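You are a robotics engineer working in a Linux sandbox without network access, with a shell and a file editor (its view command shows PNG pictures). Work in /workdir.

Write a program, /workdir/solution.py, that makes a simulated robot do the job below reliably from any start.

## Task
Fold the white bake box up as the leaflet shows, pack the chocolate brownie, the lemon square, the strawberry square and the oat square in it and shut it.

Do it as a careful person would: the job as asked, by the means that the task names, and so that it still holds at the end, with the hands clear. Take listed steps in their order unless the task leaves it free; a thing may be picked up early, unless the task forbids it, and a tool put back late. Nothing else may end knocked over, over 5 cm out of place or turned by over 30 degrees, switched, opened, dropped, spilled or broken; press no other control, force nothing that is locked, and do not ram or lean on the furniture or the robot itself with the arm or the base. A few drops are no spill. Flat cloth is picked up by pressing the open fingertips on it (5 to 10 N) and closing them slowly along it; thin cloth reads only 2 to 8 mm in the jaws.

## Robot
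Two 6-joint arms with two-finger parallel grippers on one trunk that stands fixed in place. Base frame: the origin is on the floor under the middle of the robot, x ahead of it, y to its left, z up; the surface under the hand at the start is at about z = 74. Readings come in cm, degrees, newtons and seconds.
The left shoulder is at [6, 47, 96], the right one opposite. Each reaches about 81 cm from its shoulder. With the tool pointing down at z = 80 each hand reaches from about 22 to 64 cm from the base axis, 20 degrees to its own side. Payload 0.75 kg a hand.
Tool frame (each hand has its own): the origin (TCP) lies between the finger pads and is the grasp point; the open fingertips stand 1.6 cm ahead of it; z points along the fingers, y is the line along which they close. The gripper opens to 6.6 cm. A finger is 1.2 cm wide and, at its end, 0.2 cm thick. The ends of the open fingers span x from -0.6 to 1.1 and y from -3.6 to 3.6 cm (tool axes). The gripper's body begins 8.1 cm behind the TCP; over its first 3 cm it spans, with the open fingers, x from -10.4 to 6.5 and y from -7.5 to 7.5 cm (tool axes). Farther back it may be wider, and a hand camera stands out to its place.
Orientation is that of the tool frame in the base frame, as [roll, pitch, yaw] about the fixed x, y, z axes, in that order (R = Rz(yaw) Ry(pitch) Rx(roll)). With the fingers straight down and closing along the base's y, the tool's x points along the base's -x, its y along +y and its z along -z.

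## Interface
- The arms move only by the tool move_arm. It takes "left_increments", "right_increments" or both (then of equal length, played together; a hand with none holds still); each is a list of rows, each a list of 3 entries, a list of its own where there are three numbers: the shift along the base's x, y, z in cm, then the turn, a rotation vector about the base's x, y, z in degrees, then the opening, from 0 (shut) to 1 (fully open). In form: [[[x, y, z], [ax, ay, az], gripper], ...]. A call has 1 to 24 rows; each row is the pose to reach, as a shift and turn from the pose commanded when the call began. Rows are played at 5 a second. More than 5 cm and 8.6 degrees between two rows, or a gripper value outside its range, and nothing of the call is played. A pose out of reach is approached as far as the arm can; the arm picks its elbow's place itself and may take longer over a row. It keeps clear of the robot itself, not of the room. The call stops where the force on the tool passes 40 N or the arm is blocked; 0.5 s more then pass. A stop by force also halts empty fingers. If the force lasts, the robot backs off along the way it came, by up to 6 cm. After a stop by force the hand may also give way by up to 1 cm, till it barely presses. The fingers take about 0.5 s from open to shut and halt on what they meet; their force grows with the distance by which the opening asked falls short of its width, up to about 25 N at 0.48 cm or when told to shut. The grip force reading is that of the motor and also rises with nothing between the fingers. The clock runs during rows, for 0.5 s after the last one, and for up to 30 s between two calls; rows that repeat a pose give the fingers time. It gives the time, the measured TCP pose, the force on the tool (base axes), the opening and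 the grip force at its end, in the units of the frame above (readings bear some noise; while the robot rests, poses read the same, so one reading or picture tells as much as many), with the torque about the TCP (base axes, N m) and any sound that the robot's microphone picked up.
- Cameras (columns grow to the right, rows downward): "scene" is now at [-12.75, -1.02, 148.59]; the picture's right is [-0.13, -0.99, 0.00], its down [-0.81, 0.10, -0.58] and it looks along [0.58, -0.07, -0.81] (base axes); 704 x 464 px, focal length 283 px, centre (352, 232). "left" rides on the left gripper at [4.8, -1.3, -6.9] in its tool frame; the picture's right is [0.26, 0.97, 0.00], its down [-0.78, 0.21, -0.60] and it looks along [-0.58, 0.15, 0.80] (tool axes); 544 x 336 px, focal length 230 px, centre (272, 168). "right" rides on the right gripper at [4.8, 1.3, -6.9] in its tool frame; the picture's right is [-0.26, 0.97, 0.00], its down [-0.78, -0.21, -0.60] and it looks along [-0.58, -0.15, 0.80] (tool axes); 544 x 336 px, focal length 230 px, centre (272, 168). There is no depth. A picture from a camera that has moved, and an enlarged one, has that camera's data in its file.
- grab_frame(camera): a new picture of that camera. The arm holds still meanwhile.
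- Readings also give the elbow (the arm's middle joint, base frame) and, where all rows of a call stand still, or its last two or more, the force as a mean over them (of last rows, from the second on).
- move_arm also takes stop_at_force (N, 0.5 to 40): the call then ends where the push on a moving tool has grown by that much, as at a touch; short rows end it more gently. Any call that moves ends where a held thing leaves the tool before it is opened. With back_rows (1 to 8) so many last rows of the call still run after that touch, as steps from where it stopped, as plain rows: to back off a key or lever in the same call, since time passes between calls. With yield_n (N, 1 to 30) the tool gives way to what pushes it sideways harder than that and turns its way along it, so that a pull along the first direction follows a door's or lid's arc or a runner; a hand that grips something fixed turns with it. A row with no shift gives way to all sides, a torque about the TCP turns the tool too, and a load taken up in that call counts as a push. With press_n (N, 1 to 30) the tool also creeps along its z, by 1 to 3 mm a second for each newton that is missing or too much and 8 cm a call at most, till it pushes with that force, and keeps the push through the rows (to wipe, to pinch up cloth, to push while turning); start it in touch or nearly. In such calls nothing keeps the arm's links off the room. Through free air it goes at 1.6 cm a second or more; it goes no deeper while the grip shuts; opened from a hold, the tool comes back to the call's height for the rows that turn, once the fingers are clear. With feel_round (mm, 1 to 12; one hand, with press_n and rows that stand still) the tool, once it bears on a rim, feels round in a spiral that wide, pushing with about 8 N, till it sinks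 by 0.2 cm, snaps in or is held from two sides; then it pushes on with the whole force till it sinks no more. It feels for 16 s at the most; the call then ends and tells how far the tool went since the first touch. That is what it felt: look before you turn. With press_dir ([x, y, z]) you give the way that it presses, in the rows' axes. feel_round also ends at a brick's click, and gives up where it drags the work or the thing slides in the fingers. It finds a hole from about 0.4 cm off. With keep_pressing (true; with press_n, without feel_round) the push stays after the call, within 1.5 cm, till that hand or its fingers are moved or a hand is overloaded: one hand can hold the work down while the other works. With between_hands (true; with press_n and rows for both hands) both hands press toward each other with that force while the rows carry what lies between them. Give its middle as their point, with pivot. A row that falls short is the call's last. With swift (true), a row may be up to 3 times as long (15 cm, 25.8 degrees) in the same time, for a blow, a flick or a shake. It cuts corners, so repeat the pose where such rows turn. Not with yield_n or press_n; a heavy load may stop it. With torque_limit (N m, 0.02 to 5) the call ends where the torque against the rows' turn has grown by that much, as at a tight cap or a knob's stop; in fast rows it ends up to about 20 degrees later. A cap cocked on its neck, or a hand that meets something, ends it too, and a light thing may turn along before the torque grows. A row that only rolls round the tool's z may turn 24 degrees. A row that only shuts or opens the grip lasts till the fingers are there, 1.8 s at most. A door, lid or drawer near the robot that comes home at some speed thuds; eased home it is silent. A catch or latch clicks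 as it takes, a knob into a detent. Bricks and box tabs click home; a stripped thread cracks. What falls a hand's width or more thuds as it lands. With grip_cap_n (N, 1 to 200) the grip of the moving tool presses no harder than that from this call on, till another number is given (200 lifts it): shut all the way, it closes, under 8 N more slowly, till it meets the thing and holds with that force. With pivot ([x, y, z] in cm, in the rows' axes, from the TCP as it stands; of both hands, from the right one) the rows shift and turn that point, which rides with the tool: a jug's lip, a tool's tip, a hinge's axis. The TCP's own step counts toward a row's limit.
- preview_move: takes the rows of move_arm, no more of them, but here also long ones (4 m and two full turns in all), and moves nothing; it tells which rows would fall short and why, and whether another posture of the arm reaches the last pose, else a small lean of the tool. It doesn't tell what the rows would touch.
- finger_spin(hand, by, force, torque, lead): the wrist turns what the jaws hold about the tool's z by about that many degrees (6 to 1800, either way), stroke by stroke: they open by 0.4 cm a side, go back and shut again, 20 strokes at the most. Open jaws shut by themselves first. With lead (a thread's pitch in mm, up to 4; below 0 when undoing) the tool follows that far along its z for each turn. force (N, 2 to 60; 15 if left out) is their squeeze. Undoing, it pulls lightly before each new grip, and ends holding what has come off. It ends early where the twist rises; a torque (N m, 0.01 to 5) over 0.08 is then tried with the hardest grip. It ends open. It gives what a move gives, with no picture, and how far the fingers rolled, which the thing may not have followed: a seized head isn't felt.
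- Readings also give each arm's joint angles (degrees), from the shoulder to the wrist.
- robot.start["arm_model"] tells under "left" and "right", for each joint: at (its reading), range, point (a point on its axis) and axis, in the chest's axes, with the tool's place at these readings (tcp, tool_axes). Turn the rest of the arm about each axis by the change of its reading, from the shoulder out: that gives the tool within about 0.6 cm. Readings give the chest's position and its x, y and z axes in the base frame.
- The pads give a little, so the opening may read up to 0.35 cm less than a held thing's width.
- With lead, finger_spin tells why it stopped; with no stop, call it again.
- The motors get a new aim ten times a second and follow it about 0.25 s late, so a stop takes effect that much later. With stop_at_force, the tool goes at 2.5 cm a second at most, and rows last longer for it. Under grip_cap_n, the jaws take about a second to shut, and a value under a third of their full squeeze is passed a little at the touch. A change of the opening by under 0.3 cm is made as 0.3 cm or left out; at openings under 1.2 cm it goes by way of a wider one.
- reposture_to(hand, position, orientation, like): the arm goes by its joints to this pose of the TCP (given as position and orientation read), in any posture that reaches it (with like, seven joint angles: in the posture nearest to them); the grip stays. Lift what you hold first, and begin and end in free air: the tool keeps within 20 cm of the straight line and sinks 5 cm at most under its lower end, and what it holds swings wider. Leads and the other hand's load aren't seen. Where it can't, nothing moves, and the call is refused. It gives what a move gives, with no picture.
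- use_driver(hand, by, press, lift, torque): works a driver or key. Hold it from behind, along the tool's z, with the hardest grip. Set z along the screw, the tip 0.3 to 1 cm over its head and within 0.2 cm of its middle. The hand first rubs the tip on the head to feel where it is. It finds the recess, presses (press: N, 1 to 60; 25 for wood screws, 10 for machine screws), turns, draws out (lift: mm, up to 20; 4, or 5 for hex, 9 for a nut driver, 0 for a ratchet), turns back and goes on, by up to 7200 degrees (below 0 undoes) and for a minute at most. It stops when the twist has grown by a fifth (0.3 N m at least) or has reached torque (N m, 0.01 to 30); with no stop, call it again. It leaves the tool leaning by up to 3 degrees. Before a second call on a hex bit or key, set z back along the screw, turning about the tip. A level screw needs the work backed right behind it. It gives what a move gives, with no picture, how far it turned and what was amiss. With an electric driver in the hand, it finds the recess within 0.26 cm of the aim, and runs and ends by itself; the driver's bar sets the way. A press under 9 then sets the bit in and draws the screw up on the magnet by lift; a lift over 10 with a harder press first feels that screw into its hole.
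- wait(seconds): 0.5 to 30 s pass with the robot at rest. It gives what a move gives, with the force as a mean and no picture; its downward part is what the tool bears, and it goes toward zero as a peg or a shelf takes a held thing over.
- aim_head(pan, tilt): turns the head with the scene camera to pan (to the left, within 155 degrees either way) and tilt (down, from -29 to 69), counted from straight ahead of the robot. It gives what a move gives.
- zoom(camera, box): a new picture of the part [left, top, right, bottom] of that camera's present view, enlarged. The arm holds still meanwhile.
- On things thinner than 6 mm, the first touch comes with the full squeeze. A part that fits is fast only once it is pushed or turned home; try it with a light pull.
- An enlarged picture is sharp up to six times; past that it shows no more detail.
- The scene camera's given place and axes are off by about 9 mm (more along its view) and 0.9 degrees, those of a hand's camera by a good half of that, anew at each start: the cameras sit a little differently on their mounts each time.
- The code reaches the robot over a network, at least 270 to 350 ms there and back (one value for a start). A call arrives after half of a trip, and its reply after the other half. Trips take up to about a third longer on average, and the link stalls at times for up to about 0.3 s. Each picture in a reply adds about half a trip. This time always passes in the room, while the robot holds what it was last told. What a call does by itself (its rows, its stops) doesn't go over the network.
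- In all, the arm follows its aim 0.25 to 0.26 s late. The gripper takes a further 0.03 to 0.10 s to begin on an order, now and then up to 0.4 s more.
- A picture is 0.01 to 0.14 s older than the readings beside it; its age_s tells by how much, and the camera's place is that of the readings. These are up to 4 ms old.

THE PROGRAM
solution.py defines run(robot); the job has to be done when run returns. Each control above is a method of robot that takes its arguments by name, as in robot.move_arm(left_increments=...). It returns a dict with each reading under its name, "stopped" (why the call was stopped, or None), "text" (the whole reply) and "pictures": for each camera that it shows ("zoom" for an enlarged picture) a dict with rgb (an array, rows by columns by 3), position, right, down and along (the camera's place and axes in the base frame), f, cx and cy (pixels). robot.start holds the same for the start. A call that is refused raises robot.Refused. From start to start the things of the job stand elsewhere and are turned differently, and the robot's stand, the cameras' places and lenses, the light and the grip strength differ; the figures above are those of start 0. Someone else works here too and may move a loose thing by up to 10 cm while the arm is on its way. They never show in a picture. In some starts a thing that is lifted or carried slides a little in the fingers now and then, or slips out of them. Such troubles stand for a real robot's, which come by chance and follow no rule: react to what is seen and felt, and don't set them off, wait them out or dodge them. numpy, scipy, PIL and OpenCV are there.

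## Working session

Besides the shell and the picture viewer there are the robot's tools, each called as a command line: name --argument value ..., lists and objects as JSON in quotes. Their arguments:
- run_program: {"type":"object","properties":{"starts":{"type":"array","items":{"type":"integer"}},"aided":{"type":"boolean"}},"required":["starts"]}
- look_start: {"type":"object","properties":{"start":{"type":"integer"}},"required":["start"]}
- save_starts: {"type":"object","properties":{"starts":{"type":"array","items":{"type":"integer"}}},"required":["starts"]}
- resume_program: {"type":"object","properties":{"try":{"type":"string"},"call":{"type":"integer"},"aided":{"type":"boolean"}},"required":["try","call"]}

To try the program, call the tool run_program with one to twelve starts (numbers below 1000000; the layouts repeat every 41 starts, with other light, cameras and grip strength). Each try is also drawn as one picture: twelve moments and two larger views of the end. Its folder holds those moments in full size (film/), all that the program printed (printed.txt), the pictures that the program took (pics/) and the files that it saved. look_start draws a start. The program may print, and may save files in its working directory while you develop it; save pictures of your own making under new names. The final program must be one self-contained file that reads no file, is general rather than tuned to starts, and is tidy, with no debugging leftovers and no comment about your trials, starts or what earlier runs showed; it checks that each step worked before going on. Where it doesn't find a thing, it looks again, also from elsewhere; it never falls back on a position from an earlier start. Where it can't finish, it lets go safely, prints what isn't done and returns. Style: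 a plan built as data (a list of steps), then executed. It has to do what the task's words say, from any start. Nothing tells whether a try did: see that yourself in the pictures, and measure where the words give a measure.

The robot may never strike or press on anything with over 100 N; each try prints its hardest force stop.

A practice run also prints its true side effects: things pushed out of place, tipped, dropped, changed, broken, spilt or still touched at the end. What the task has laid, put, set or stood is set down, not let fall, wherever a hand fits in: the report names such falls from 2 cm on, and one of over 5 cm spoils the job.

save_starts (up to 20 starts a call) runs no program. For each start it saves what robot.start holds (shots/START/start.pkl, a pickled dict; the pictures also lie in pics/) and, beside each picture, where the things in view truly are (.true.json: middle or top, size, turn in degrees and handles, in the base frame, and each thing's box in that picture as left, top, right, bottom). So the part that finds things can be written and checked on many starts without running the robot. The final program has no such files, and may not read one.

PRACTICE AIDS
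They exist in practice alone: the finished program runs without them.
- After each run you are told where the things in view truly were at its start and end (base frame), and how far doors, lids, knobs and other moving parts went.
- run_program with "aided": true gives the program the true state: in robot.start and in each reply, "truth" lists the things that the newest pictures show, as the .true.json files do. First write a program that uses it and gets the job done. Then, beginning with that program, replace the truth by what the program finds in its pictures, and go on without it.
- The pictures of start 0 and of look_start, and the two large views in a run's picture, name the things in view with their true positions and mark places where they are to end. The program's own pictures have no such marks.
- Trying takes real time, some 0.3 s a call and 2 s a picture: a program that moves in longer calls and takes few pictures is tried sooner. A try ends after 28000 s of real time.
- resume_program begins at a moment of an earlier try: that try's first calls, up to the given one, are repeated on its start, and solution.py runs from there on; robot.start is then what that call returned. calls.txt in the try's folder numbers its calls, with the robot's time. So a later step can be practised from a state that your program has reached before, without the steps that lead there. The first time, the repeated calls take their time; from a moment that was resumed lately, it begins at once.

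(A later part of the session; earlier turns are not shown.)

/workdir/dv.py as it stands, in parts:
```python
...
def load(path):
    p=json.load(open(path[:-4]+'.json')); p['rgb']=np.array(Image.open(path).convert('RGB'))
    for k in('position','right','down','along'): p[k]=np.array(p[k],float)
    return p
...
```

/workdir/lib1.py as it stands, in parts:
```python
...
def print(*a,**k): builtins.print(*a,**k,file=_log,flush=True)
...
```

```bash
cd /workdir; cat src/c_sight.py src/f_fold.py
```

```text
# --------------------------------------------------------------------------
# Seeing the box
# --------------------------------------------------------------------------

FINGER_HULL = [(1.7, (-0.6, 0.9), (-0.1, 0.3)), (-3.8, (-1.9, 2.2), (-0.2, 2.3)), (-6.0, (-2.5, 2.6), (-1.0, 3.6))]


def sample(image, uv):
    if not uv.size:
        return np.zeros(uv.shape[:-1] + image.shape[2:], image.dtype)
    rows = np.float32(uv).reshape(len(uv), -1, 2)
    values = cv2.remap(image, rows[..., 0], rows[..., 1], cv2.INTER_LINEAR, borderMode=cv2.BORDER_REPLICATE)
    return values.reshape(uv.shape[:-1] + image.shape[2:])


class Shot:
    """A picture, with its camera and with the arms as they stood."""

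    def __init__(self, picture, hand, arms):
        self.hand, self.rgb = hand, picture["rgb"]
        self.f, self.centre = picture["f"], np.array([picture["cx"], picture["cy"]]) - 0.5
        self.R = Rotation.from_matrix(np.transpose([picture["right"], picture["down"], picture["along"]])).as_matrix()
        self.p = np.array(picture["position"], float)
        self.arms = {name: (arm.q_read, arm.width) for name, arm in arms.items()}
        grey = cv2.GaussianBlur(self.rgb.astype(np.float32).mean(2), (0, 0), 0.8)
        self.grey = grey / np.float32(np.percentile(grey, 95))
        self.blocked = np.zeros(grey.shape, np.uint8)
        if hand:
            tcp, R = forward(hand, arms[hand].q_read)
            self.R, self.p = R.T @ self.R, (self.p - tcp) @ R

    def pixels(self, seen):
        """Where points that are given in the camera's frame lie in the picture."""
        return seen[..., :2] / np.maximum(seen[..., 2:], 0.5) * self.f + self.centre

    def rays(self, every):
        """The directions of a grid of pixels in the camera's frame."""
        v, u = np.mgrid[:self.grey.shape[0]:every, :self.grey.shape[1]:every] + (every - 1) / 2
        return unit(np.dstack([u - self.centre[0], v - self.centre[1], np.full(u.shape, self.f)]))

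    def clear(self, uv):
        inside = (uv > 2).all(-1) & (uv < np.array(self.grey.shape[::-1]) - 3).all(-1)
        return inside & (sample(self.blocked, uv) == 0)


class Sight:
    """One estimate, with its uncertainty, of the arms' and cameras' errors and of the box's place and folds.

    Each arm has six joint offsets and a turn and shift of its camera; the scene camera has a turn and shift.
    """
    PART = {"left": slice(0, 12), "right": slice(12, 24), "scene": slice(24, 30), "place": slice(30, 33),
            "folds": slice(33, 33 + len(PANELS))}
    SHAKE = np.array([0.002] * 3 + [0.04] * 3)

    def __init__(self):
        arm = np.r_[np.radians([1, 1, 1, 3, 2, 3]), [0.006] * 3, [0.4] * 3]
        spread = np.r_[arm, arm, [0.012] * 3, [0.8] * 3, 2, 2, 3, [0.01] * len(PANELS)]
        self.x, self.P = np.zeros(len(spread)), np.diag(spread ** 2)
        self.white = {camera: np.array([190, 181, 161]) for camera in (None, *SIDE)}

    def offsets(self, hand):
        return self.x[self.PART[hand]][:6]

    @property
    def place(self):
        return self.x[self.PART["place"]].copy()

    @property
    def folds(self):
        return self.x[self.PART["folds"]].copy()

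    def fold(self, name):
        return self.folds[NUMBER[name]]

    def forget(self, index, value, spread):
        self.x[index] = value
        self.P[index], self.P[:, index] = 0, 0
        self.P[index, index] = np.square(spread)

    def expect_place(self, place, spread):
        self.forget(np.r_[self.PART["place"]], place, [spread, spread, 2.5 * spread])

    def expect_fold(self, name, angle, spread):
        self.forget(self.PART["folds"].start + NUMBER[name], angle, spread)

    def camera(self, shot, x=None):
        """The true axes and place of a shot's camera in the base frame."""
        x = self.x if x is None else x
        error = x[self.PART[shot.hand or "scene"]]
        if not shot.hand:
            return rotation(error[:3]) @ shot.R, shot.p + error[3:]
        tcp, R = forward(shot.hand, shot.arms[shot.hand][0] + error[:6])
        return R @ rotation(error[6:9]) @ shot.R, tcp + R @ (shot.p + error[9:])

    def eye(self, shot, x):
        """The same in the box's frame."""
        (R, p), place = self.camera(shot, x), x[self.PART["place"]]
        box = about_z(np.radians(place[2]))
        return box.T @ R, (p - [*place[:2], TABLE]) @ box

    def eye_slopes(self, shot, x):
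        """How the camera's turn, its shift and the folds follow each entry of the estimate."""
        R, p = self.eye(shot, x)
        slopes = np.zeros((6 + len(PANELS), len(x)))
        slopes[6:, self.PART["folds"]] = np.eye(len(PANELS))
        for k in np.r_[self.PART[shot.hand or "scene"], self.PART["place"]]:
            moved, shifted = self.eye(shot, x + 1e-4 * np.eye(len(x))[k])
            slopes[:6, k] = np.r_[(R.T @ moved)[[2, 0, 1], [1, 2, 0]], shifted - p] / 1e-4
        return slopes

    def block_arms(self, shot):
        """Mark the parts of the picture that the robot covers."""
        R, p = self.camera(shot)
        shot.blocked[:] = 0
        for hand, (q, width) in shot.arms.items():
            q = q + self.offsets(hand)
            if hand == shot.hand:
                tcp, axes = forward(hand, q)
                for s in (-1, 1):
                    rings = [[(x, s * (y + width / 2), z) for x in xs for y in ys] for z, xs, ys in FINGER_HULL]
                    for a, b in zip(rings, rings[1:]):
                        seen = (np.linspace(a, b, 6).reshape(-1, 3) @ axes.T + tcp - p) @ R
                        cv2.fillConvexPoly(shot.blocked, cv2.convexHull(np.int32(shot.pixels(seen))), 1)
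                continue
            balls = arm_spheres(hand, q, width)
            seen = (balls[:, :3] - p) @ R
            tangent = np.sqrt(np.maximum((seen ** 2).sum(1) - (balls[:, 3] + 0.7) ** 2, 0))
            shot.blocked |= cv2.resize(np.uint8((shot.rays(4) @ seen.T > tangent).any(2)), shot.grey.shape[::-1])
        shot.blocked = cv2.dilate(shot.blocked, np.ones((11, 11), np.uint8))

    @staticmethod
    def outline(shot, R, p, folds):
        """The cut edges as the camera sees them: points, pixels, outward normals there, and which are in view."""
        frames = panel_frames(folds)
        turns, shifts = frames[0][EDGE_PANEL], frames[1][EDGE_PANEL]
        face = np.sign(((p - shifts) * turns[:, :, 2]).sum(1))
        points = np.einsum("nij,nj->ni", turns, EDGE_POINT + np.outer(face, UP * CARD / 2)) + shifts
        out = np.einsum("nij,nj->ni", turns, EDGE_OUT)
        seen = (points - p) @ R
        uv = shot.pixels(seen)
        normal = unit((shot.pixels(seen + 0.05 * np.cross(out, turns[:, :, 2]) @ R) - uv)[:, ::-1] * [1, -1])
        normal *= np.sign((normal * (shot.pixels(seen + 0.05 * out @ R) - uv)).sum(1))[:, None]
        return points, uv, normal, (seen[:, 2] > 2) & ~hidden_by_panels(points, EDGE_PANEL, p, frames)

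    def rough_fit(self, shot, x):
        """The likeliest of many guesses at where the camera stands to the box."""
        R, p = self.eye(shot, x)
        points, _, normal, shown = self.outline(shot, R, p, x[self.PART["folds"]])
        points, normal, slopes = points[shown], normal[shown], self.eye_slopes(shot, x)[:6]
        spread = slopes @ self.P @ slopes.T + np.diag(self.SHAKE ** 2)
        root, random = np.linalg.cholesky(spread), np.random.default_rng(0)
        pixels_per_cm = shot.f / np.median(np.linalg.norm(points - p, axis=1))
        best = np.zeros(6)
        for scale, blur in ((1.2, 0.5), (0.4, 0.3), (0.15, 0.15)):
            soft = cv2.GaussianBlur(np.minimum(shot.grey, 0.7), (0, 0), max(1.5, blur * pixels_per_cm))
            slope = np.dstack([cv2.Sobel(soft, -1, 1, 0), cv2.Sobel(soft, -1, 0, 1)])
            draws = np.vstack([best, best + scale * random.standard_normal((700, 6))])
            moves = draws @ root.T
            uv = shot.pixels((points - p - moves[:, None, 3:]) @ (R @ rotation(moves[:, :3])))
            score = (np.maximum(-(sample(slope, uv) * normal).sum(-1), 0) * shot.clear(uv)).sum(1)
            best = draws[np.argmax(score * (1 - 0.004 * (draws ** 2).sum(1)))]
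        return x + self.P @ slopes.T @ np.linalg.solve(spread, root @ best)

    def match(self, shot, x, reach):
        """Pair edge points with the steps from light to dark that lie within reach (pixels) of them."""
        _, uv, normal, shown = self.outline(shot, *self.eye(shot, x), x[self.PART["folds"]])
        which = np.flatnonzero(shown & shot.clear(uv))
        uv, normal, steps = uv[which], normal[which], np.arange(-reach - 1, reach + 1.1, 0.5)
        profile = sample(shot.grey, uv[:, None] + steps[:, None] * normal[:, None])
        drop, steps = profile[:, :-4] - profile[:, 4:], steps[2:-2]
        k = np.clip(np.argmax(drop * np.exp(-0.5 * (steps / reach) ** 2), 1), 1, len(steps) - 2)
        a, b, c = (drop[np.arange(len(k)), k + i] for i in (-1, 0, 1))
        offset = steps[k] + 0.5 * np.clip((a - c) / (2 * (a - 2 * b + c) - 1e-9), -1, 1)
        return which, uv + offset[:, None] * normal, normal, np.clip(b / 0.15, 0, 1) ** 2

    def equations(self, shot, x, matched, reach):
        """The normal equations of one shot's matches, and each match's weight."""
        which, targets, normal, strength = matched
        (R, p), folds = self.eye(shot, x), x[self.PART["folds"]]
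        points, (turns, shifts) = self.outline(shot, R, p, folds)[0][which], panel_frames(folds)
        seen = (points - p) @ R
        miss = ((shot.pixels(seen) - targets) * normal).sum(1)
        pull = shot.f / seen[:, 2:] * np.c_[normal, -(normal * seen[:, :2]).sum(1) / seen[:, 2]]
        axes = np.einsum("kij,kj->ki", turns, [panel.axis for panel in PANELS.values()])
        creases = np.einsum("kij,kj->ki", turns, [panel.crease for panel in PANELS.values()]) + shifts
        swing = np.radians(np.cross(axes, points[:, None] - creases)) * CARRIES[EDGE_PANEL[which], :, None]
        J = np.c_[np.cross(pull, seen), -pull @ R.T, np.einsum("ni,nki->nk", pull @ R.T, swing)]
        noise = np.hypot(0.8, 0.04 * np.linalg.norm(pull, axis=1))
        weight = strength / (1 + (miss / (noise * reach / 4)) ** 2) ** 2
        A, b = J.T @ (J * (weight / noise ** 2)[:, None]), J.T @ (weight * miss / noise ** 2)
        shake = self.SHAKE * (1 if shot.hand else 0.05)
        loss = A[:, :6] @ np.linalg.inv(A[:6, :6] + np.diag(shake ** -2))
        slopes = self.eye_slopes(shot, x)
        return slopes.T @ (A - loss @ A[:6]) @ slopes, slopes.T @ (b - loss @ b[:6]), weight

    def refine(self, shots, x):
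        """The estimate that best fits the shots and what is known, its uncertainty, and the last shot's weights."""
        known = np.linalg.inv(self.P)
        for reach in (10, 7, 5, 4, 4):
            matches = [self.match(shot, x, reach) for shot in shots]
            for _ in range(2):
                parts = [self.equations(shot, x, m, reach) for shot, m in zip(shots, matches)]
                total = known + sum(part[0] for part in parts)
                x = x - np.linalg.solve(total, known @ (x - self.x) + sum(part[1] for part in parts))
        return x, np.linalg.inv(total), parts[-1][2]

    def see(self, shot):
        """Take a shot in, if the box is found in it."""
        self.block_arms(shot)
        x, P, weight = self.refine([shot], self.rough_fit(shot, self.x))
        shot.found = (weight > 0.3).sum(), len(weight)
        if (weight > 0.3).sum() < max(25, 0.5 * len(weight)):
            return False
        self.x, self.P = x, (P + P.T) / 2
        return True

    def top_view(self, shot, height, scale, x_range=(10, 90), y_range=(-70, 90)):
        """The picture laid onto a level plane, rows along the base's x, and each pixel's place."""
        R, p = self.camera(shot)
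        x, y = np.meshgrid(np.arange(*x_range, 1 / scale), np.arange(*y_range, 1 / scale), indexing="ij")
        places = np.dstack([x, y, np.full(x.shape, height)])
        uv = shot.pixels((places - p) @ R)
        return sample(shot.rgb, uv).astype(np.float32), shot.clear(uv), places

    def search(self, shot):
        """Find the flat blank anywhere on the table by its light shape on dark ground."""
        self.block_arms(shot)
        rgb, clear, places = self.top_view(shot, TABLE + CARD, 2)
        grey = rgb.min(2)
        light = np.float32(np.clip(3.5 * grey / np.percentile(grey[clear], 97) - 1.75, -0.5, 0.5) * clear)
        best = (-np.inf, None)
        for yaw in range(-90, 91, 2):
            shape = np.zeros((161, 161), np.uint8)
            for panel in PANELS.values():
                corners = panel.outline @ about_z(np.radians(yaw))[:2, :2].T * 2 + 80
                cv2.fillPoly(shape, [np.int32(np.round(corners[:, ::-1]))], 1)
            rim = cv2.dilate(shape, np.ones((9, 9), np.uint8)) - shape
            score = cv2.filter2D(light, -1, np.float32(shape / shape.sum() - rim / rim.sum()),
                                 borderType=cv2.BORDER_CONSTANT)
            at = np.unravel_index(np.argmax(score), score.shape)
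            if score[at] > best[0]:
                best = (score[at], (*places[at][:2], yaw))
        self.expect_place(best[1], 1.0)



# --------------------------------------------------------------------------
# Folding
# --------------------------------------------------------------------------

def best_closing(hand, along, poses_for):
    """Of the two ways round that the fingers can close along a line, the one that suits the arm."""
    return max((along, -along), key=lambda c: min(slack(hand, pose) for pose in poses_for(c)))


def sine(degrees):
    return np.sin(np.radians(degrees))


def cosine(degrees):
    return np.cos(np.radians(degrees))


@dataclass
class Lever:
    """One finger stands on the box a little inside a crease; the other bears on the panel beyond it.

    While the hand rolls over the standing finger, the panel's edge clings to the other one's pad.
    Once the panel stands steeply enough to the pad, it slides, and closing the fingers folds it on.
    """
    middle: np.ndarray    # of the crease
    out: np.ndarray
    length: float
    start: float
    inset: float
    side: int = 1         # which finger stands
    skew: float = 0.0     # how far the hand leans along the crease, to keep its wrist bent
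    SLIDES = 55

    def clinging(self, roll):
        rise = sine(self.start) + self.inset / self.length * sine(roll)
        return max(self.start, roll + np.degrees(np.arcsin(min(sine(self.SLIDES + 1), rise))))

    def farthest(self, roll):
        if self.clinging(roll) - roll < self.SLIDES:
            return self.clinging(roll)
        return roll + np.degrees(np.arccos(max(-1.0, (0.45 - self.inset * cosine(roll)) / self.length)))

    def flattening(self, angle):
        """The roll at which the free fingertip bears on a panel that is folded far over."""
        radius = self.length - 1.35
        return bearing([self.inset + radius * cosine(angle), radius * sine(angle) - CARD / 2 * cosine(angle)])

    def width(self, roll, angle):
        """The opening that holds the panel at an angle."""
        if angle - roll < 90:
            return self.inset * cosine(roll) + self.length * cosine(angle - roll) + CARD / 2 * sine(angle - roll)
        return (self.inset * sine(angle) + CARD / 2) / sine(angle - roll)

    def pose(self, roll, angle=None, press=0.0):
        """The hand at a roll, open or holding the panel at an angle."""
        raised = CARD / 2 + 0.2 * sine(max(roll, 0)) + 0.6 * sine(abs(self.skew)) * cosine(roll)
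        R = leaning(-self.out, roll) @ turn(self.out, self.skew) @ pointing_down(-self.side * self.out)
        pose = Pose(self.middle - self.out * self.inset + UP * raised, R, side=self.side, push=-press * UP)
        if angle is None:
            return pose
        width = min(FULL_GAP, self.width(roll, angle))
        return pose.but(width=width, gap=width - 1.3 * (angle - roll < self.SLIDES))


def lever_for(bench, crease, edge_panel, edge, side=1, skew=0.0):
    panel = PANELS[crease]
    middle, out = bench.at(*panel.crease[:2], CARD / 2), bench.way(*panel.out[:2])
    chord = bench.on(edge_panel, edge)[0] - middle
    reach, rise = chord @ out, chord[2]
    inset = min(4.6, FULL_GAP - 0.45 - max(reach, 0) - 0.04 * rise)
    return Lever(middle, out, np.hypot(reach, rise), bearing([reach, rise]), inset, side, skew)


def widest_roll(bench, hand, lever, crease, goal):
    """How far the hand can roll before the arm runs out of reach or the gripper meets the box."""
    for roll in range(42, 14, -2):
        poses = [lever.pose(0), lever.pose(roll / 2), lever.pose(roll, min(goal, lever.farthest(roll)))]
        if min(slack(hand, pose) for pose in poses) > 3 and bench.clearance(hand, poses[-1], [crease]) > 0.3:
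            break
    return roll


def stroke(bench, hand, crease, edge_panel, edge, goal, tilt=-3.0):
    """Lever a panel toward an angle."""
    arm = bench.arms[hand]
    options = [lever_for(bench, crease, edge_panel, edge, side, skew) for skew in (0, -5, 5, -10, 10, -14, 14)
               for side in (-1, 1)]
    rolls = range(0, 17 if options[0].start < 4 else 41, 8)
    lever = max(options, key=lambda option: min(6, *(slack(hand, option.pose(roll)) for roll in rolls)))
    bench.travel(hand, lever.pose(0).shifted(UP * 7))
    bench.check(hand)
    lever = lever_for(bench, crease, edge_panel, edge, lever.side, lever.skew)
    roll, first = widest_roll(bench, hand, lever, crease, goal), min(0.0, 0.15 * lever.start + tilt)
    wanted = np.interp(lever.start, [10, 45], [26, 19])
    stand = lever.pose(first)
    bench.move(hand, stand.shifted(UP * 1.5), stand.shifted(UP * 0.8), step=2, hold=2)
    bench.home_in(hand, 0.25)
    bench.move(hand, stand.shifted(UP * 0.1), lever.pose(first, press=wanted + 3), step=0.9, hold=2)
    miss = (arm.now(lever.side).tip - stand.tip) * [1, 1, 0]
    lever.inset -= miss @ lever.out
    lever.middle += miss - lever.out * (miss @ lever.out)

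    def press():
        return np.clip(-arm.wanted.push[2] + 0.7 * (wanted - arm.force[2]), wanted - 6, wanted + 14)

    with suppress(Trouble):
        bench.move(hand, lever.pose(first, lever.start, press()), jaw=0.4, hold=4, grip_cap_n=13)
        for reached in np.linspace(0, roll, 5)[1:]:
            angle = min(goal, lever.clinging(reached))
            bench.move(hand, lever.pose(reached, angle, press()), spin=3, jaw=0.3, hold=0,
                       grip_cap_n=18 if lever.start < 4 else 9)
            if lever.start < 12 and arm.width < lever.width(reached, angle) - 1.1:
                break
        state(bench, f'{AB(crease)} k{lever.skew} {lever.start:.0f} r{reached:.0f} {angle:.0f} w{lever.width(reached, angle):.2f}', hand)
        if goal > 150 and lever.inset > lever.length + 0.2 and angle > 80:
            def roll_at(a):
                return min(reached, np.interp(a, [angle, 135], [reached, lever.flattening(135)]), lever.flattening(max(a, 135)))

            path = [lever.pose(roll_at(a), a, 32) for a in np.linspace(angle, goal, 10)]
            for part in (path[:4], path[4:7], path[7:]):
                bench.move(hand, *part, spin=4, jaw=0.5, hold=1, grip_cap_n=14)
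                state(bench, ' flat w%.2f' % part[-1].opening, hand)
            bench.move(hand, *[pose.but(push=-15 * UP) for pose in path[::-2]], spin=6, jaw=0.9, hold=0)
        else:
            last = min(goal, lever.farthest(reached), reached + 108)
            while angle + 1 < last and arm.width < lever.width(reached, angle) + 0.35:
                angle = min(angle + 20, last)
                bench.move(hand, lever.pose(reached, angle, press() + 6), jaw=0.35, hold=2, grip_cap_n=14)
                state(bench, f' to {angle:.0f} w{lever.width(reached, angle):.2f}', hand)
    with suppress(Trouble):
        reached = np.degrees(np.arcsin(arm.now().R[:, 2] @ lever.out))
        eased = lever.pose(reached, press=9).but(gap=arm.width + 0.3)
        bench.move(hand, eased, eased, lever.pose(0.7 * reached, press=9), lever.pose(2, press=6), jaw=0.45, hold=0)
    bench.move(hand, lever.pose(2).shifted(UP * 0.8), lever.pose(0).shifted(UP * 7))


def hands_apart(poses):
    """The gap between the two arms in these poses."""
    a, b = (arm_spheres(hand, posture(hand, pose), pose.opening) for hand, pose in poses.items())
    return (np.linalg.norm(a[:, None, :3] - b[:, :3], axis=2) - a[:, None, 3] - b[:, 3]).min()


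def other(hand):
    return "left" if hand == "right" else "right"


def holding_pose(bench, hand, spot, others):
    """How a hand best presses both fingertips on a flat spot while the other goes through some poses."""
    def merit(pose):
        return min(slack(hand, pose) / 3, bench.clearance(hand, pose), 4,
                   *(hands_apart({hand: pose, other(hand): working}) for working in others))

    poses = []
    for lean in (15, 25, 35, 42):
        for toward in map(heading, SIDE[hand] * np.arange(60, 151, 15)):
            for s in (-1, 1):
                R = leaning(toward, lean) @ pointing_down(s * np.cross(UP, toward))
                poses.append(Pose(spot + UP * (CARD + 0.6 * sine(lean)), R))
    best = max(poses, key=merit)
    log('holder', merit(best), best.R[:, 2], best.R[:, 0])
    return best


def bear_down(bench, hand, pose, force, **options):
    """Press on, from a pose in touch, until the arm's reading shows a force."""
    push = force + 4
    for _ in range(4):
        bench.move(hand, pose.but(push=-push * UP), step=1.2, hold=2, **options)
        lack = force - bench.arms[hand].force[2]
        if lack < 2.5:
            break
        push += min(lack, 9)


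def hold_down(bench, hand, pose, force=17):
    bench.travel(hand, pose.shifted(UP * 4))
    bench.move(hand, pose.shifted(UP * 0.6), hold=2)
    bench.home_in(hand, 0.3)
    bear_down(bench, hand, pose, force)


def let_go(bench, hand):
    pose = bench.arms[hand].wanted.but(push=np.zeros(3))
    bench.move(hand, pose.shifted(UP * 0.6), pose.shifted(UP * 6), step=2)
    bench.travel(hand, REST[hand])


def flank(R, direction, height):
    """How far a finger stands out from its pad's middle in a direction, at a height over its tip."""
    x, y, _ = abs(direction @ R)
    return x * (0.6 + 0.25 * height) + y * (0.2 + 0.38 * height)


def sweep_poses(bench, name, R, angles):
    """The shut fingers, upright, as they push a panel that hangs on a flat one through these angles."""
    panel, poses = PANELS[name], []
    middle, out = bench.at(*panel.crease[:2], CARD / 2), bench.way(*panel.out[:2])
    for angle in angles:
        top = panel.length * sine(angle)
        z = top - 1.1 * sine(max(90, angle))
        at_face = (z * cosine(angle) + CARD / 2) / sine(angle) + flank(R, out, 0)
        at_edge = panel.length * cosine(angle) + CARD / 2 * sine(angle) + flank(R, out, top - z)
        poses.append(Pose(middle + out * max(at_face, at_edge) + UP * z, R, 0.0))
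    return poses


def sweep(bench, name, R, goal, force):
    start, out = bench.sight.fold(name), bench.way(*PANELS[name].out[:2])
    poses = sweep_poses(bench, name, R, [start, *np.linspace(start + 15, goal, 11)])
    low = min(1.4, poses[0].tip[2] - TABLE - 0.7) * (start < 65)
    before = poses[0].shifted(out * (0.8 + 0.38 * low) - UP * low)
    bench.travel("left", before.shifted(UP * 3))
    bench.move("left", before, hold=2)
    bench.home_in("left", 0.3)
    bench.move("left", *poses[1:6], hold=0)
    bench.move("left", *poses[6:], poses[-1].but(push=-force * (out * sine(goal) - UP * cosine(goal))), hold=3)
    back = sweep_poses(bench, name, R, np.linspace(goal, 70, 7))
    bench.move("left", *back, back[-1].shifted(out * 0.5 + UP * 4))


def touching(bench, name, spot, folds, R, side):
    """A finger (or both, shut: side 0) as it bears on a panel's outer face, its tip over a spot of the panel."""
    point, axes = bench.on(name, [*spot, 0], folds)
    local = finger_edges(side) @ R.T @ axes
    over = PANELS[name].beyond(local + [*spot, 0]) <= 0
    return Pose(point - axes[:, 2] * (local[over, 2].max() + CARD / 2), R, FULL_GAP * abs(side), side)


def ear_poses(bench, name, angles, pinch):
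    """A finger takes an ear round its crease.

    At first that is the outer finger, low down, where it hardly bends the side wall. To pinch, it is the
    inner one, and the outer one backs the side wall up.
    """
    panel = PANELS[name]
    sign, wall = int(np.sign(panel.crease[0])), min(bench.sight.fold(panel.parent), 84)
    inward, poses = bench.way(-sign, 0), []
    for angle in angles:
        radius = np.interp(angle, [0, 90], [3.8, 3.2 if pinch else 2.4])
        spot = (sign * (10.4 if pinch else 9.4), panel.crease[1] + panel.out[1] * radius)
        folds = {name: angle, panel.parent: wall}
        pose = touching(bench, name, spot, folds, pointing_down(sign * inward), sign if pinch else -sign)
        if pinch:
            behind = bench.on(panel.parent, [sign * 13, panel.crease[1], -CARD / 2], folds)[0]
            pose.gap = min(FULL_GAP, (pose.tip - behind) @ inward + np.interp(angle, [70, 95, 115], [1.5, 0.6, 0]))
        poses.append(pose)
    return poses


def fold_ear(bench, name, goal):
    start = bench.sight.fold(name)
    pinch = start > 35
    goal = goal if pinch else 105
    poses = ear_poses(bench, name, np.linspace(start, goal, 11), pinch)
    before = poses[0].shifted(-1.3 * bench.on(name, PANELS[name].crease)[1][:, 2] * [1, 1, 0])
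    bench.travel("left", before.shifted(UP * 5))
    bench.move("left", before, step=1.5, hold=2)
    bench.home_in("left", 0.3)
    bench.move("left", *poses[:6], jaw=0.6, hold=0, grip_cap_n=15)
    bench.move("left", *poses[6:], jaw=0.6, hold=2, grip_cap_n=15)
    back = ear_poses(bench, name, np.linspace(goal, 0.59 * goal - 22, 5), pinch)
    bench.move("left", *back, back[-1].shifted(UP * 5), jaw=0.8)


def pinch(bench, name, inset, gap):
    """Close the upright fingers on a wall, with the inner one standing on the floor."""
    levers = [replace(lever_for(bench, name, name, PANELS[name].crease, side), inset=inset) for side in (-1, 1)]
    lever = max(levers, key=lambda option: slack("left", option.pose(0)))
    stand = lever.pose(0, press=12)
    bench.travel("left", lever.pose(0).shifted(UP * 9))
    bench.move("left", lever.pose(0).shifted(UP * 0.8), hold=2)
    bench.home_in("left")
    bench.move("left", stand, step=1.5)
    bench.move("left", stand.but(gap=gap), jaw=0.4, hold=3, grip_cap_n=9)
    state(bench, ' pinch', 'left'); peek(bench,'pinch',bench.at(0,-8,6),8,None)
    bench.move("left", stand, lever.pose(0).shifted(UP * 0.8), lever.pose(0).shifted(UP * 9), jaw=0.6)
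```

```bash
cd /workdir; ls -la old; for r in 052 055 060 063 066 068 073 077; do d=$(ls -d runs/${r}_* | head -1); echo "=== $d"; awk '/^def main/{p=1} p' $d/solution.py | cut -c1-260; done; cat src/h_pack.py
```

```text
total 60
drwxr-xr-x 2 agent agent 4096 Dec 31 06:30 .
drwxr-xr-x 9 agent agent 4096 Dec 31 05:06 ..
-rw-r--r-- 1 agent agent 4186 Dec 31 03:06 exp_click.py
-rw-r--r-- 1 agent agent 1135 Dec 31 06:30 exp_close.py
-rw-r--r-- 1 agent agent 1216 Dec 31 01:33 exp_ears2.py
-rw-r--r-- 1 agent agent 1188 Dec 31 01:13 exp_front1.py
-rw-r--r-- 1 agent agent 1730 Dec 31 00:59 exp_roll1.py
-rw-r--r-- 1 agent agent 2097 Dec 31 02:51 exp_roll2.py
-rw-r--r-- 1 agent agent 1933 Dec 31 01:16 exp_trial.py
-rw-r--r-- 1 agent agent  915 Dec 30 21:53 fitf.py
-rw-r--r-- 1 agent agent 1445 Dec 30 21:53 fitf2.py
-rw-r--r-- 1 agent agent 3283 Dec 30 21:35 lib0.py
-rw-r--r-- 1 agent agent 1193 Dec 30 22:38 ov.py
-rw-r--r-- 1 agent agent 2056 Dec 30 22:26 prim.py
=== runs/052_start4
def main(B):
    restore(B,'051_start4/station'); h='left'
    crease(B,h,'right side','right side',(13,0),38,5,95)
    crease(B,h,'left side','left side',(-13,0),38,5,95)
    if MOCK: [B.sight.expect_fold(n,40,.1) for n in ('left side','right side')]
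    R=pointing_down(B.way(-1,0))
    others=[p for n in EARS[2:] for p in ear_poses(B,n,[-20,45,90,110],False)]+sweep_poses(B,'right side',R,[60,160])
    save(B,'levered')
    hp=holding_pose(B,B.at(0,-16.3),others)
    hold_down(B,hp); state(B,'hold','right')
    for n,f in (('right side',14),('left side',20)):
        if MOCK: B.sight.expect_fold(n,40,.1)
        sweep(B,n,R,155,f); B.check(h); state(B,'rest','right')
    keep(B,'sides'); save(B,'held')
    for n in EARS:
        for k in range(4):
            fold_ear(B,n,165 if 'back' in n else 132); B.check(h); state(B,'rest '+n)
            if MOCK: B.sight.expect_fold(n,55+30*k,.1)
            if B.sight.fold(n)>(78 if 'back' in n else 63): break
    keep(B,'ears')
    let_go(B); B.check(h); state(B,'free'); peek(B,'ears',B.at(0,0,2),18,None)
    save(B,'ears')
=== runs/055_start4
def main(B):
    restore(B,'054_start4/levered'); h='left'
    R=pointing_down(B.way(-1,0))
    for n in ('left side','right side'): B.sight.expect_fold(n,82,.1)
    others=[p for n in EARS[2:] for p in ear_poses(B,n,[0,45,90,110],False)+ear_poses(B,n,[55,90],True)]+sweep_poses(B,'right side',R,[60,160])
    cheat(B)
    hp=holding_pose(B,B.at(0,-16.3),others)
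    hold_down(B,hp); state(B,'hold','right')
    for n in ('right side','left side'):
        if MOCK: B.sight.expect_fold(n,40,.1)
        for goal in (162,168,172):
            sweep(B,n,R,goal,15+(goal-162)*.8); B.check(h); state(B,'rest','right')
            if MOCK: B.sight.expect_fold(n,84,.1)
            if B.sight.fold(n)>81: break
    keep(B,'sides'); save(B,'held')
    for n in EARS:
        for k in range(4):
            fold_ear(B,n,174 if 'back' in n else 158); B.check(h); state(B,'rest '+n)
            if MOCK: B.sight.expect_fold(n,55+35*k,.1)
            if B.sight.fold(n)>(86 if 'back' in n else 76): break
    keep(B,'ears')
    let_go(B); B.check(h); state(B,'free'); peek(B,'ears',B.at(0,0,2),18,None)
    save(B,'ears')
=== runs/060_start4
def main(B):
    restore(B,'055_start4/held'); h='left'
    R=pointing_down(B.way(-1,0))
    sweep(B,'right side',R,172,32); B.check(h); state(B,'rest')
    for n in EARS:
        for k in range(4):
            fold_ear(B,n,174 if 'back' in n else 162); B.check(h); state(B,'rest '+n)
            if MOCK: B.sight.expect_fold(n,55+35*k,.1)
            if B.sight.fold(n)>(86 if 'back' in n else 78): break
    let_go(B); B.check(h); save(B,'ears')
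    crease(B,h,'wall top','inner wall',(0,-18.9),87,7,170)
    save(B,'inner')
    crease(B,h,'front wall','wall top',(0,-14.25),48,6,97)
    for n in ('left side','right side'):
        square_up(B,n); B.check(h); state(B,n)
    keep(B,'front')
    save(B,'front')
    if MOCK: [B.sight.expect_fold(n,a,.1) for n,a in (('front wall',48),('inner wall',78))]
    roll(B)
=== runs/063_start4
def main(B):
    restore(B,'060_start4/front')
    for k in range(2):
        B.slide('left',np.array([35,14.5,0.]),(0,11.1),24); B.check(None); state(B,'place %s'%B.sight.place)
        if abs(B.sight.place[2])<4 and np.linalg.norm(B.sight.place[:2]-[35,14.5])<1.5: break
    save(B,'near')
    roll(B)
=== runs/066_start4
def main(B):
    restore(B,'065_start4/ready'); h='right'; L='left'; last=B.arms[h].wanted
    pr=presser(B,B.at(6,-8.2,5.5))
    again(B,L,pr.shifted(-pr.R[:,2]*2+UP*.7),pr.shifted(UP*.8),hold=2); B.home_in(L)
    again(B,L,pr.shifted(-UP*.2).but(push=-8*UP),hold=3); state(B,'press',L)
    again(B,h,last.shifted(UP*.5),hold=5,grip_cap_n=5); state(B,'cap5',h)
    for f in (12,17,22,27,31,35,38):
        again(B,L,pr.shifted(-UP*.3).but(push=-f*UP),hold=3); state(B,'press %d w%.2f g%.0f'%(f,B.arms[h].width,B.arms[h].grip),L)
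        if 'click' in B.rig.reply['text']: break
    peek(B,'pr',B.at(2,-8,4),9,None); save(B,'pressed')
    again(B,h,last.but(gap=1.6,width=None).shifted(B.way(0,-.3)),hold=3); state(B,'eased',h)
    again(B,L,pr.shifted(UP*1),pr.shifted(-pr.R[:,2]*8),hold=2); state(B,'off',L)
    again(B,h,last.but(gap=6.5,width=None).shifted(B.way(0,-2)),hold=2); state(B,'open',h); peek(B,'op',B.at(0,-8,3),9,None)
    save(B,'rolled')
=== runs/068_start4
def main(B):
    restore(B,'066_start4/rolled'); h='left'; arm=B.arms[h]
    B.move('right',B.arms['right'].wanted.shifted(UP*9)); B.travel('right',REST['right'])
    B.check(None); bring(B,(39.5,15,0)); save(B,'brought')
    n='left lid wing'; edge=np.array([-11.8,23.2,0])
    for tilt,f in ((-3,29),(-4.5,29),(-1.5,29),(-3,45)):
        L=lever_for(B,n,n,edge,-1); B.travel(h,L.pose(0).shifted(UP*7)); B.check(h); L=lever_for(B,n,n,edge,-1)
        if L.start>5: break
        stand=L.pose(tilt)
        B.move(h,stand.shifted(UP*1.5),stand.shifted(UP*.8),step=2,hold=2); B.home_in(h,.25)
        def st(t):
            p=arm.now(-1); o=arm.now(1); state(B,'%s lean %.1f zo %.2f zi %.2f'%(t,np.degrees(np.arcsin(p.R[:,2]@L.out)),o.tip[2]-74,p.tip[2]-74),h)
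        st('over %s %s'%(tilt,f))
        B.move(h,stand.shifted(UP*.1),L.pose(tilt,press=f),step=.9,hold=2); st('stand')
        B.move(h,L.pose(tilt,L.start,f),jaw=.4,hold=4,grip_cap_n=13); st('closed'); peek(B,'c%s'%tilt,B.at(-11.8,23.2),2.5,h)
        for r in (0,3,6,11):
            B.move(h,L.pose(r,L.clinging(r),f),spin=2,jaw=.3,hold=0,grip_cap_n=9); st('r%d'%r)
        B.move(h,L.pose(2,press=6),L.pose(2).shifted(UP*.8),L.pose(0).shifted(UP*7),jaw=.6)
=== runs/073_start4
def main(B):
    restore(B,'072_start4/flap'); h='left'
    with suppress(Trouble): crease(B,h,'right lid wing','right lid wing',(11.8,23.2),96,3,178)
    bring(B,(35,14,0)); B.travel('left',REST['left']); B.check(None)
    save(B,'creased')
    raise_back(B); B.check(None); state(B,'raised'); peek(B,'rest',B.at(0,8,8),20,None)
    save(B,'raised')
    T=B.rig.robot.truth
    for k in ('chocolate brownie','lemon square','strawberry square','oat square'):
        c=np.array(T[k]['centre']); B.travel('right',Pose(c+[-1,-1,8],leaning(heading(200),15)@pointing_down(heading(90))),16); keep(B,'cake','right')
    B.travel('right',REST['right'])
=== runs/077_start4
def main(B):
    restore(B,'073_start4/creased')
    bring(B,(33,5,0)); B.travel('left',REST['left']); B.check(None); save(B,'near')
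    cakes=find_cakes(B,list(TINTS))
    if MOCK: cakes={k:Cake(np.array([55,-15.-8*i,76.2]),5) for i,k in enumerate(TINTS)}
    m,plan=packing_plan(B,picks(cakes),slot_room(B,SLOTS)); log(m,plan)
    for name,slot,h,lean,a,b in plan:
        if not MOCK: take_cake(B,cakes[name],h,lean,a); keep(B,'held',h)
        set_cake(B,h,slot_grip(B,slot,b,lean)); B.check(h); state(B,name)
        t=B.rig.robot.truth.get(name)
        if t: log((np.array(t['centre'])+[*B.gauge[:2],0]-B.at(0,0))@B.axes(),t['yaw'],t['tilt'])
    for h in SIDE: B.travel(h,REST[h])
    B.check(None); peek(B,'packed',B.at(0,8,2),20,None); save(B,'packed')


# --------------------------------------------------------------------------
# Packing
# --------------------------------------------------------------------------

SLOTS = [(3.1, 3.3), (-3.1, 3.3), (3.1, -2.9), (-3.1, -2.9)]
LEANS = [s * lean for lean in (1, 12, 20, 26, 31, 36, 41) for s in (-1, 1)]
CAKE_GRIP, SNUG, LOOSE = 4.0, CAKE_WIDTH - 1.0, CAKE_WIDTH + 0.5


def cake_grip(middle, closing, lean, gap=FULL_GAP):
    """The fingers on two sides of a cake, leaning about the line along which they close."""
    R = turn(heading(closing), lean) @ pointing_down(heading(closing))
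    return Pose(middle + 0.8 * R[:, 2] * [1, 1, 0] + UP * (0.45 + 0.6 * sine(abs(lean)) - CAKE_HEIGHT / 2), R, gap)


def ease(hand, pose):
    """How well an arm comes down to a pose: below zero it does not, at one it does so with ease."""
    return min(slack(hand, pose) / 8, slack(hand, pose.shifted(UP * 7)) / 8, 0.5 + room(hand, pose) / 5, 1)


def picks(cakes):
    """For each cake, hand and lean: how well it can be gripped, and along which bearing."""
    return {(name, hand, lean): max((ease(hand, cake_grip(cake.middle, cake.yaw + k, lean)), cake.yaw + k)
                                    for k in range(0, 360, 90))
            for name, cake in cakes.items() for hand in SIDE for lean in LEANS}


def slot_grip(bench, slot, closing, lean, gap=LOOSE):
    return cake_grip(bench.at(*slot, CARD + CAKE_HEIGHT / 2 + 0.2), bench.sight.place[2] + closing, lean, gap)


def slot_room(bench, slots):
    """For each slot, hand, lean and bearing in the box: how well the hand fits in."""
    return {(slot, hand, lean, k): 2 * bench.clearance(hand, slot_grip(bench, slot, k, lean), fingers=True)
            for slot in slots for hand in SIDE for lean in LEANS for k in range(0, 360, 90)}


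def packing_plan(bench, taking, fitting):
    """The best way to give each cake a slot: its merit, and (cake, slot, hand, lean, both bearings) for each."""
    setting = {}
    for (slot, hand, lean, k), fit in fitting.items():
        if fit > 0:
            option = (min(fit, ease(hand, slot_grip(bench, slot, k, lean))), k)
            setting[slot, hand, lean] = max(option, setting.get((slot, hand, lean), option))
    ways = {}
    for (name, hand, lean), (taken, bearing_there) in taking.items():
        for slot in SLOTS:
            laid, bearing_here = setting.get((slot, hand, lean), (-9, 0))
            way = (min(taken, laid) - abs(lean) / 200, name, slot, hand, lean, bearing_there, bearing_here)
            ways[name, slot] = max(way, ways.get((name, slot), way))
    names, slots = sorted({key[0] for key in taking}), sorted({key[0] for key in fitting})
    plans = [[ways[pair] for pair in zip(names, order)] for order in permutations(slots, len(names))]
    best = max(plans, key=lambda plan: min(plan)[0] + 0.02 * sum(way[0] for way in plan))
    return min(best)[0], sorted((way[1:] for way in best), key=lambda way: SLOTS.index(way[1]))


def find_cakes(bench, names):
    """Look over the table for these cakes, outside the box."""
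    wide, white, cakes = bench.rig.shot(), bench.sight.white[None], {}
    bench.sight.block_arms(wide)
    spots = spot_cakes(bench.sight, wide, white)
    for name in sorted(names, key=lambda name: -abs(TINTS[name][2] - 0.3)):
        for spot in spots[name]:
            if in_tray(bench, spot) or any(np.linalg.norm(spot - cake.middle) < 4 for cake in cakes.values()):
                continue
            shot = bench.rig.close_up(wide, spot + 3 * CAKE_CORNERS)
            bench.sight.block_arms(shot)
            cake = fit_cake(bench.sight, shot, white, np.array([*spot[:2], TABLE + SLATE_HEIGHT + CAKE_HEIGHT / 2]), 1.5)
            log(name, cake.middle, cake.yaw, cake.fit)
            if cake.fit > 0.3:
                cakes[name] = cake
                break
    return cakes


def in_tray(bench, point):
    return (abs((point - bench.at(0, 0)) @ bench.axes())[:2] < 8).all()


def take_cake(bench, cake, hand, lean, closing):
    arm = bench.arms[hand]
    bench.travel(hand, cake_grip(cake.middle, closing, lean).shifted(UP * 7))
    shot = bench.rig.shot(hand)
    bench.sight.block_arms(shot)
    seen = fit_cake(bench.sight, shot, bench.sight.white[hand], cake.middle, 1.8)
    log(' seen', seen.middle - cake.middle, seen.yaw - cake.yaw, seen.fit)
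    if seen.fit < 0.3:
        raise Trouble("the cake is not where it was")
    pose = cake_grip(seen.middle, closing + (seen.yaw - closing + 45) % 90 - 45, lean)
    bench.move(hand, pose.shifted(UP * 2.4), hold=2)
    bench.home_in(hand)
    bench.move(hand, pose, step=1.2, hold=2)
    bench.home_in(hand, 0.25)
    state(bench, ' at', hand)
    bench.move(hand, pose.but(gap=LOOSE + 0.2), hold=0)
    pose = pose.but(gap=SNUG)
    bench.move(hand, pose, hold=4, grip_cap_n=CAKE_GRIP)
    state(bench, ' grip', hand)
    bench.move(hand, pose.shifted(UP * 1), pose.shifted(UP * 3), step=1)
    state(bench, ' lifted', hand)


def set_cake(bench, hand, pose):
    held = pose.but(gap=SNUG)
    bench.travel(hand, held.shifted(UP * 6), 7)
    bench.home_in(hand, 0.3)
    bench.move(hand, held.shifted(UP * 2.3), step=1.5, hold=2)
    bench.home_in(hand)
    bench.move(hand, held, step=0.8, hold=2)
    bench.home_in(hand)
    state(bench, ' down', hand)
    bench.move(hand, pose, hold=3)
    bench.move(hand, pose.shifted(UP * 2), pose.shifted(UP * 8), step=2)
```

```bash
cd /workdir
ls runs/*/keep/*None.pkl | awk -F/ '{printf "%s/%s ", substr($2,1,3), $4}'; echo; cat src/c_taste.py; python3 - <<'E'
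import glob,cv2,numpy as np
ims=[]
for n in (0,1,2,3,5,7,9,11,12,14,16,18):
    f=glob.glob(f'/workdir/shots/{n}/pics/*scene.png')[0]; im=cv2.imread(f)[150:310,190:480]; ims.append(im.copy()); cv2.putText(ims[-1],str(n),(3,14),0,.5,(0,255,0))
cv2.imwrite('/tmp/m.png',np.vstack([np.hstack(ims[i:i+4]) for i in (0,4,8)]))
E
```

```text
027/136_sides_None.pkl 045/174_sides_None.pkl 046/177_sides_None.pkl 046/238_ears_None.pkl 047/288_inner_None.pkl 048/327_front_None.pkl 054/161_sides_None.pkl 055/173_sides_None.pkl 055/228_ears_None.pkl 056/366_front_None.pkl 058/351_front_None.pkl 060/367_front_None.pkl 063/373_None.pkl 063/378_None.pkl 065/396_None.pkl 067/415_None.pkl 067/420_None.pkl 068/415_None.pkl 068/420_None.pkl 073/623_None.pkl 073/628_None.pkl 073/631_None.pkl 073/656_None.pkl 074/664_None.pkl 075/658_None.pkl 076/637_None.pkl 076/640_None.pkl 077/637_None.pkl 077/640_None.pkl 078/771_None.pkl 079/720_None.pkl 083/757_None.pkl 084/757_None.pkl 084/790_None.pkl 084/792_None.pkl 


# --------------------------------------------------------------------------
# Seeing the cakes
# --------------------------------------------------------------------------

# Lightness, red over green and green over blue, as logarithms and against the white card.
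TINTS = {"chocolate brownie": (-1.2, 0.35, 0.22), "lemon square": (-0.5, 0.13, 0.9),
         "strawberry square": (-0.5, 0.52, -0.1), "oat square": (-0.38, 0.16, 0.38)}
CAKE_WIDTH, CAKE_HEIGHT, SLATE_HEIGHT = 5.0, 2.0, 1.2
CAKE_CORNERS = np.array([(x, y, z) for x in (-1, 1) for y in (-1, 1) for z in (-1, 1)]) \
    * [CAKE_WIDTH / 2, CAKE_WIDTH / 2, CAKE_HEIGHT / 2]


@dataclass
class Cake:
    middle: np.ndarray
    yaw: float = 0.0
    fit: float = 0.0    # how plainly its outline showed, from 0 to about 1


def tint(rgb, white):
    r, g, b = np.moveaxis(np.log((np.float32(rgb) + 2) / np.float32(white)), -1, 0)
    return np.dstack([(r + g + b) / 3, r - g, g - b])


def fit_cake(sight, shot, white, middle, reach):
    """The block near a place whose outline best follows the steps of colour in a shot."""
    (R, p), tints = sight.camera(shot), tint(cv2.GaussianBlur(shot.rgb, (0, 0), 0.8), white)
    looks = np.dstack([np.clip(2.5 * (tints[..., 1] + tints[..., 2]), 0.25, 1.1), 0.3 * tints[..., 0]])
    best, yaws = Cake(middle), np.arange(0, 90, 7.5)
    for step, span, spin in ((0.3, reach, 2.5), (0.12, 0.36, 1.0), (0.04, 0.12, 0.0)):
        soft = cv2.GaussianBlur(looks, (0, 0), max(0.6, 0.6 * step * shot.f / np.linalg.norm(middle - p)))
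        grid = np.arange(-span, span + 0.01, step)
        middles, best = best.middle + np.array([(x, y, 0) for x in grid for y in grid]), Cake(best.middle)
        for yaw in yaws:
            corners = CAKE_CORNERS @ about_z(np.radians(yaw)).T
            seen = shot.pixels((corners + middles.mean(0) - p) @ R)
            ring = corners[cv2.convexHull(np.float32(seen), returnPoints=False)[:, 0]]
            outline = np.vstack([np.linspace(a, b, int(2 * np.linalg.norm(b - a)) + 2)[1:-1]
                                 for a, b in zip(ring, np.roll(ring, 1, 0))])
            inner, outer = (shot.pixels((middles[:, None] + outline * (1 + s * (0.04 + step / 4)) - p) @ R)
                            for s in (-1, 1))
            steps, clear = sample(soft, inner) - sample(soft, outer), shot.clear(outer)
            fits = ((steps[..., 0] + abs(steps[..., 1])) * clear).sum(1) / np.maximum(clear.sum(1), 0.6 * len(outline))
            if fits.max() > best.fit:
                best = Cake(middles[np.argmax(fits)], yaw, fits.max())
        yaws = best.yaw + spin * np.arange(-3, 4)
    return best


def spot_cakes(sight, shot, white):
    """For each cake, the places in a wide shot where a patch of its colour stands out, likeliest first."""
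    rgb, clear, places = sight.top_view(shot, TABLE + 2.7, 2, (20, 80), (-60, 50))
    tints, spots = tint(rgb, white) * np.float32([0.35, 1, 1]), {}
    patch = cv2.GaussianBlur(tints, (0, 0), 1.8)
    around = [np.roll(cv2.GaussianBlur(tints, (0, 0), 1.0), np.int32(np.round(8.6 * heading(a)[:2])), (0, 1))
              for a in range(0, 360, 30)]
    contrast = np.minimum(np.percentile(np.linalg.norm(around - patch, axis=-1), 25, axis=0), 0.3)
    for name, own in TINTS.items():
        score = np.where(clear, 1.5 * contrast - np.linalg.norm(patch - np.multiply(own, [0.35, 1, 1]), axis=-1), -9)
        peaks = (score == cv2.dilate(score, np.ones((11, 11)))) & (score > -0.1)
        spots[name] = places[peaks][np.argsort(-score[peaks])[:4]]
    return spots
```

View /tmp/m.png

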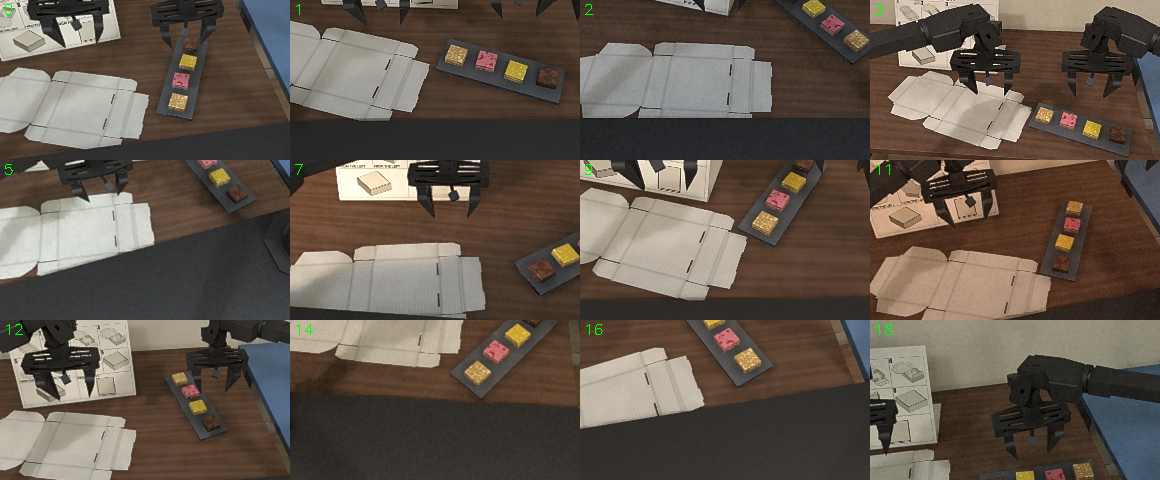

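```bash
cd /workdir; cat > /tmp/t.py <<'E'
import pickle,glob,cv2,numpy as np
ims=[]
for k in ('046*/keep/238','048*/keep/327','060*/keep/367','073*/keep/631','084*/keep/792','063*/keep/378'):
    f=glob.glob('/workdir/runs/'+k+'*None.pkl')[0]; D=pickle.load(open(f,'rb')); rgb=D['shot']['rgb']; print(k,rgb.shape,D['shot']['f'])
    g=cv2.GaussianBlur(rgb.astype(np.float32),(0,0),.8)
    c=np.clip((g[...,2]-.42*g[...,0])*4,0,255)
    ims.append(np.hstack([rgb[...,::-1],np.dstack([c]*3).astype(np.uint8)]))
im=np.vstack([ims[i] for i in (0,2,4)]); cv2.imwrite('/tmp/m.png',cv2.resize(im,None,fx=.85,fy=.85,interpolation=cv2.INTER_AREA))
E
python3 /tmp/t.py
```

```text
046*/keep/238 (464, 704, 3) 1207.9
048*/keep/327 (464, 704, 3) 1370.5
060*/keep/367 (464, 704, 3) 1203.1
073*/keep/631 (464, 704, 3) 269.1
084*/keep/792 (464, 704, 3) 269.1
063*/keep/378 (464, 704, 3) 269.1
```

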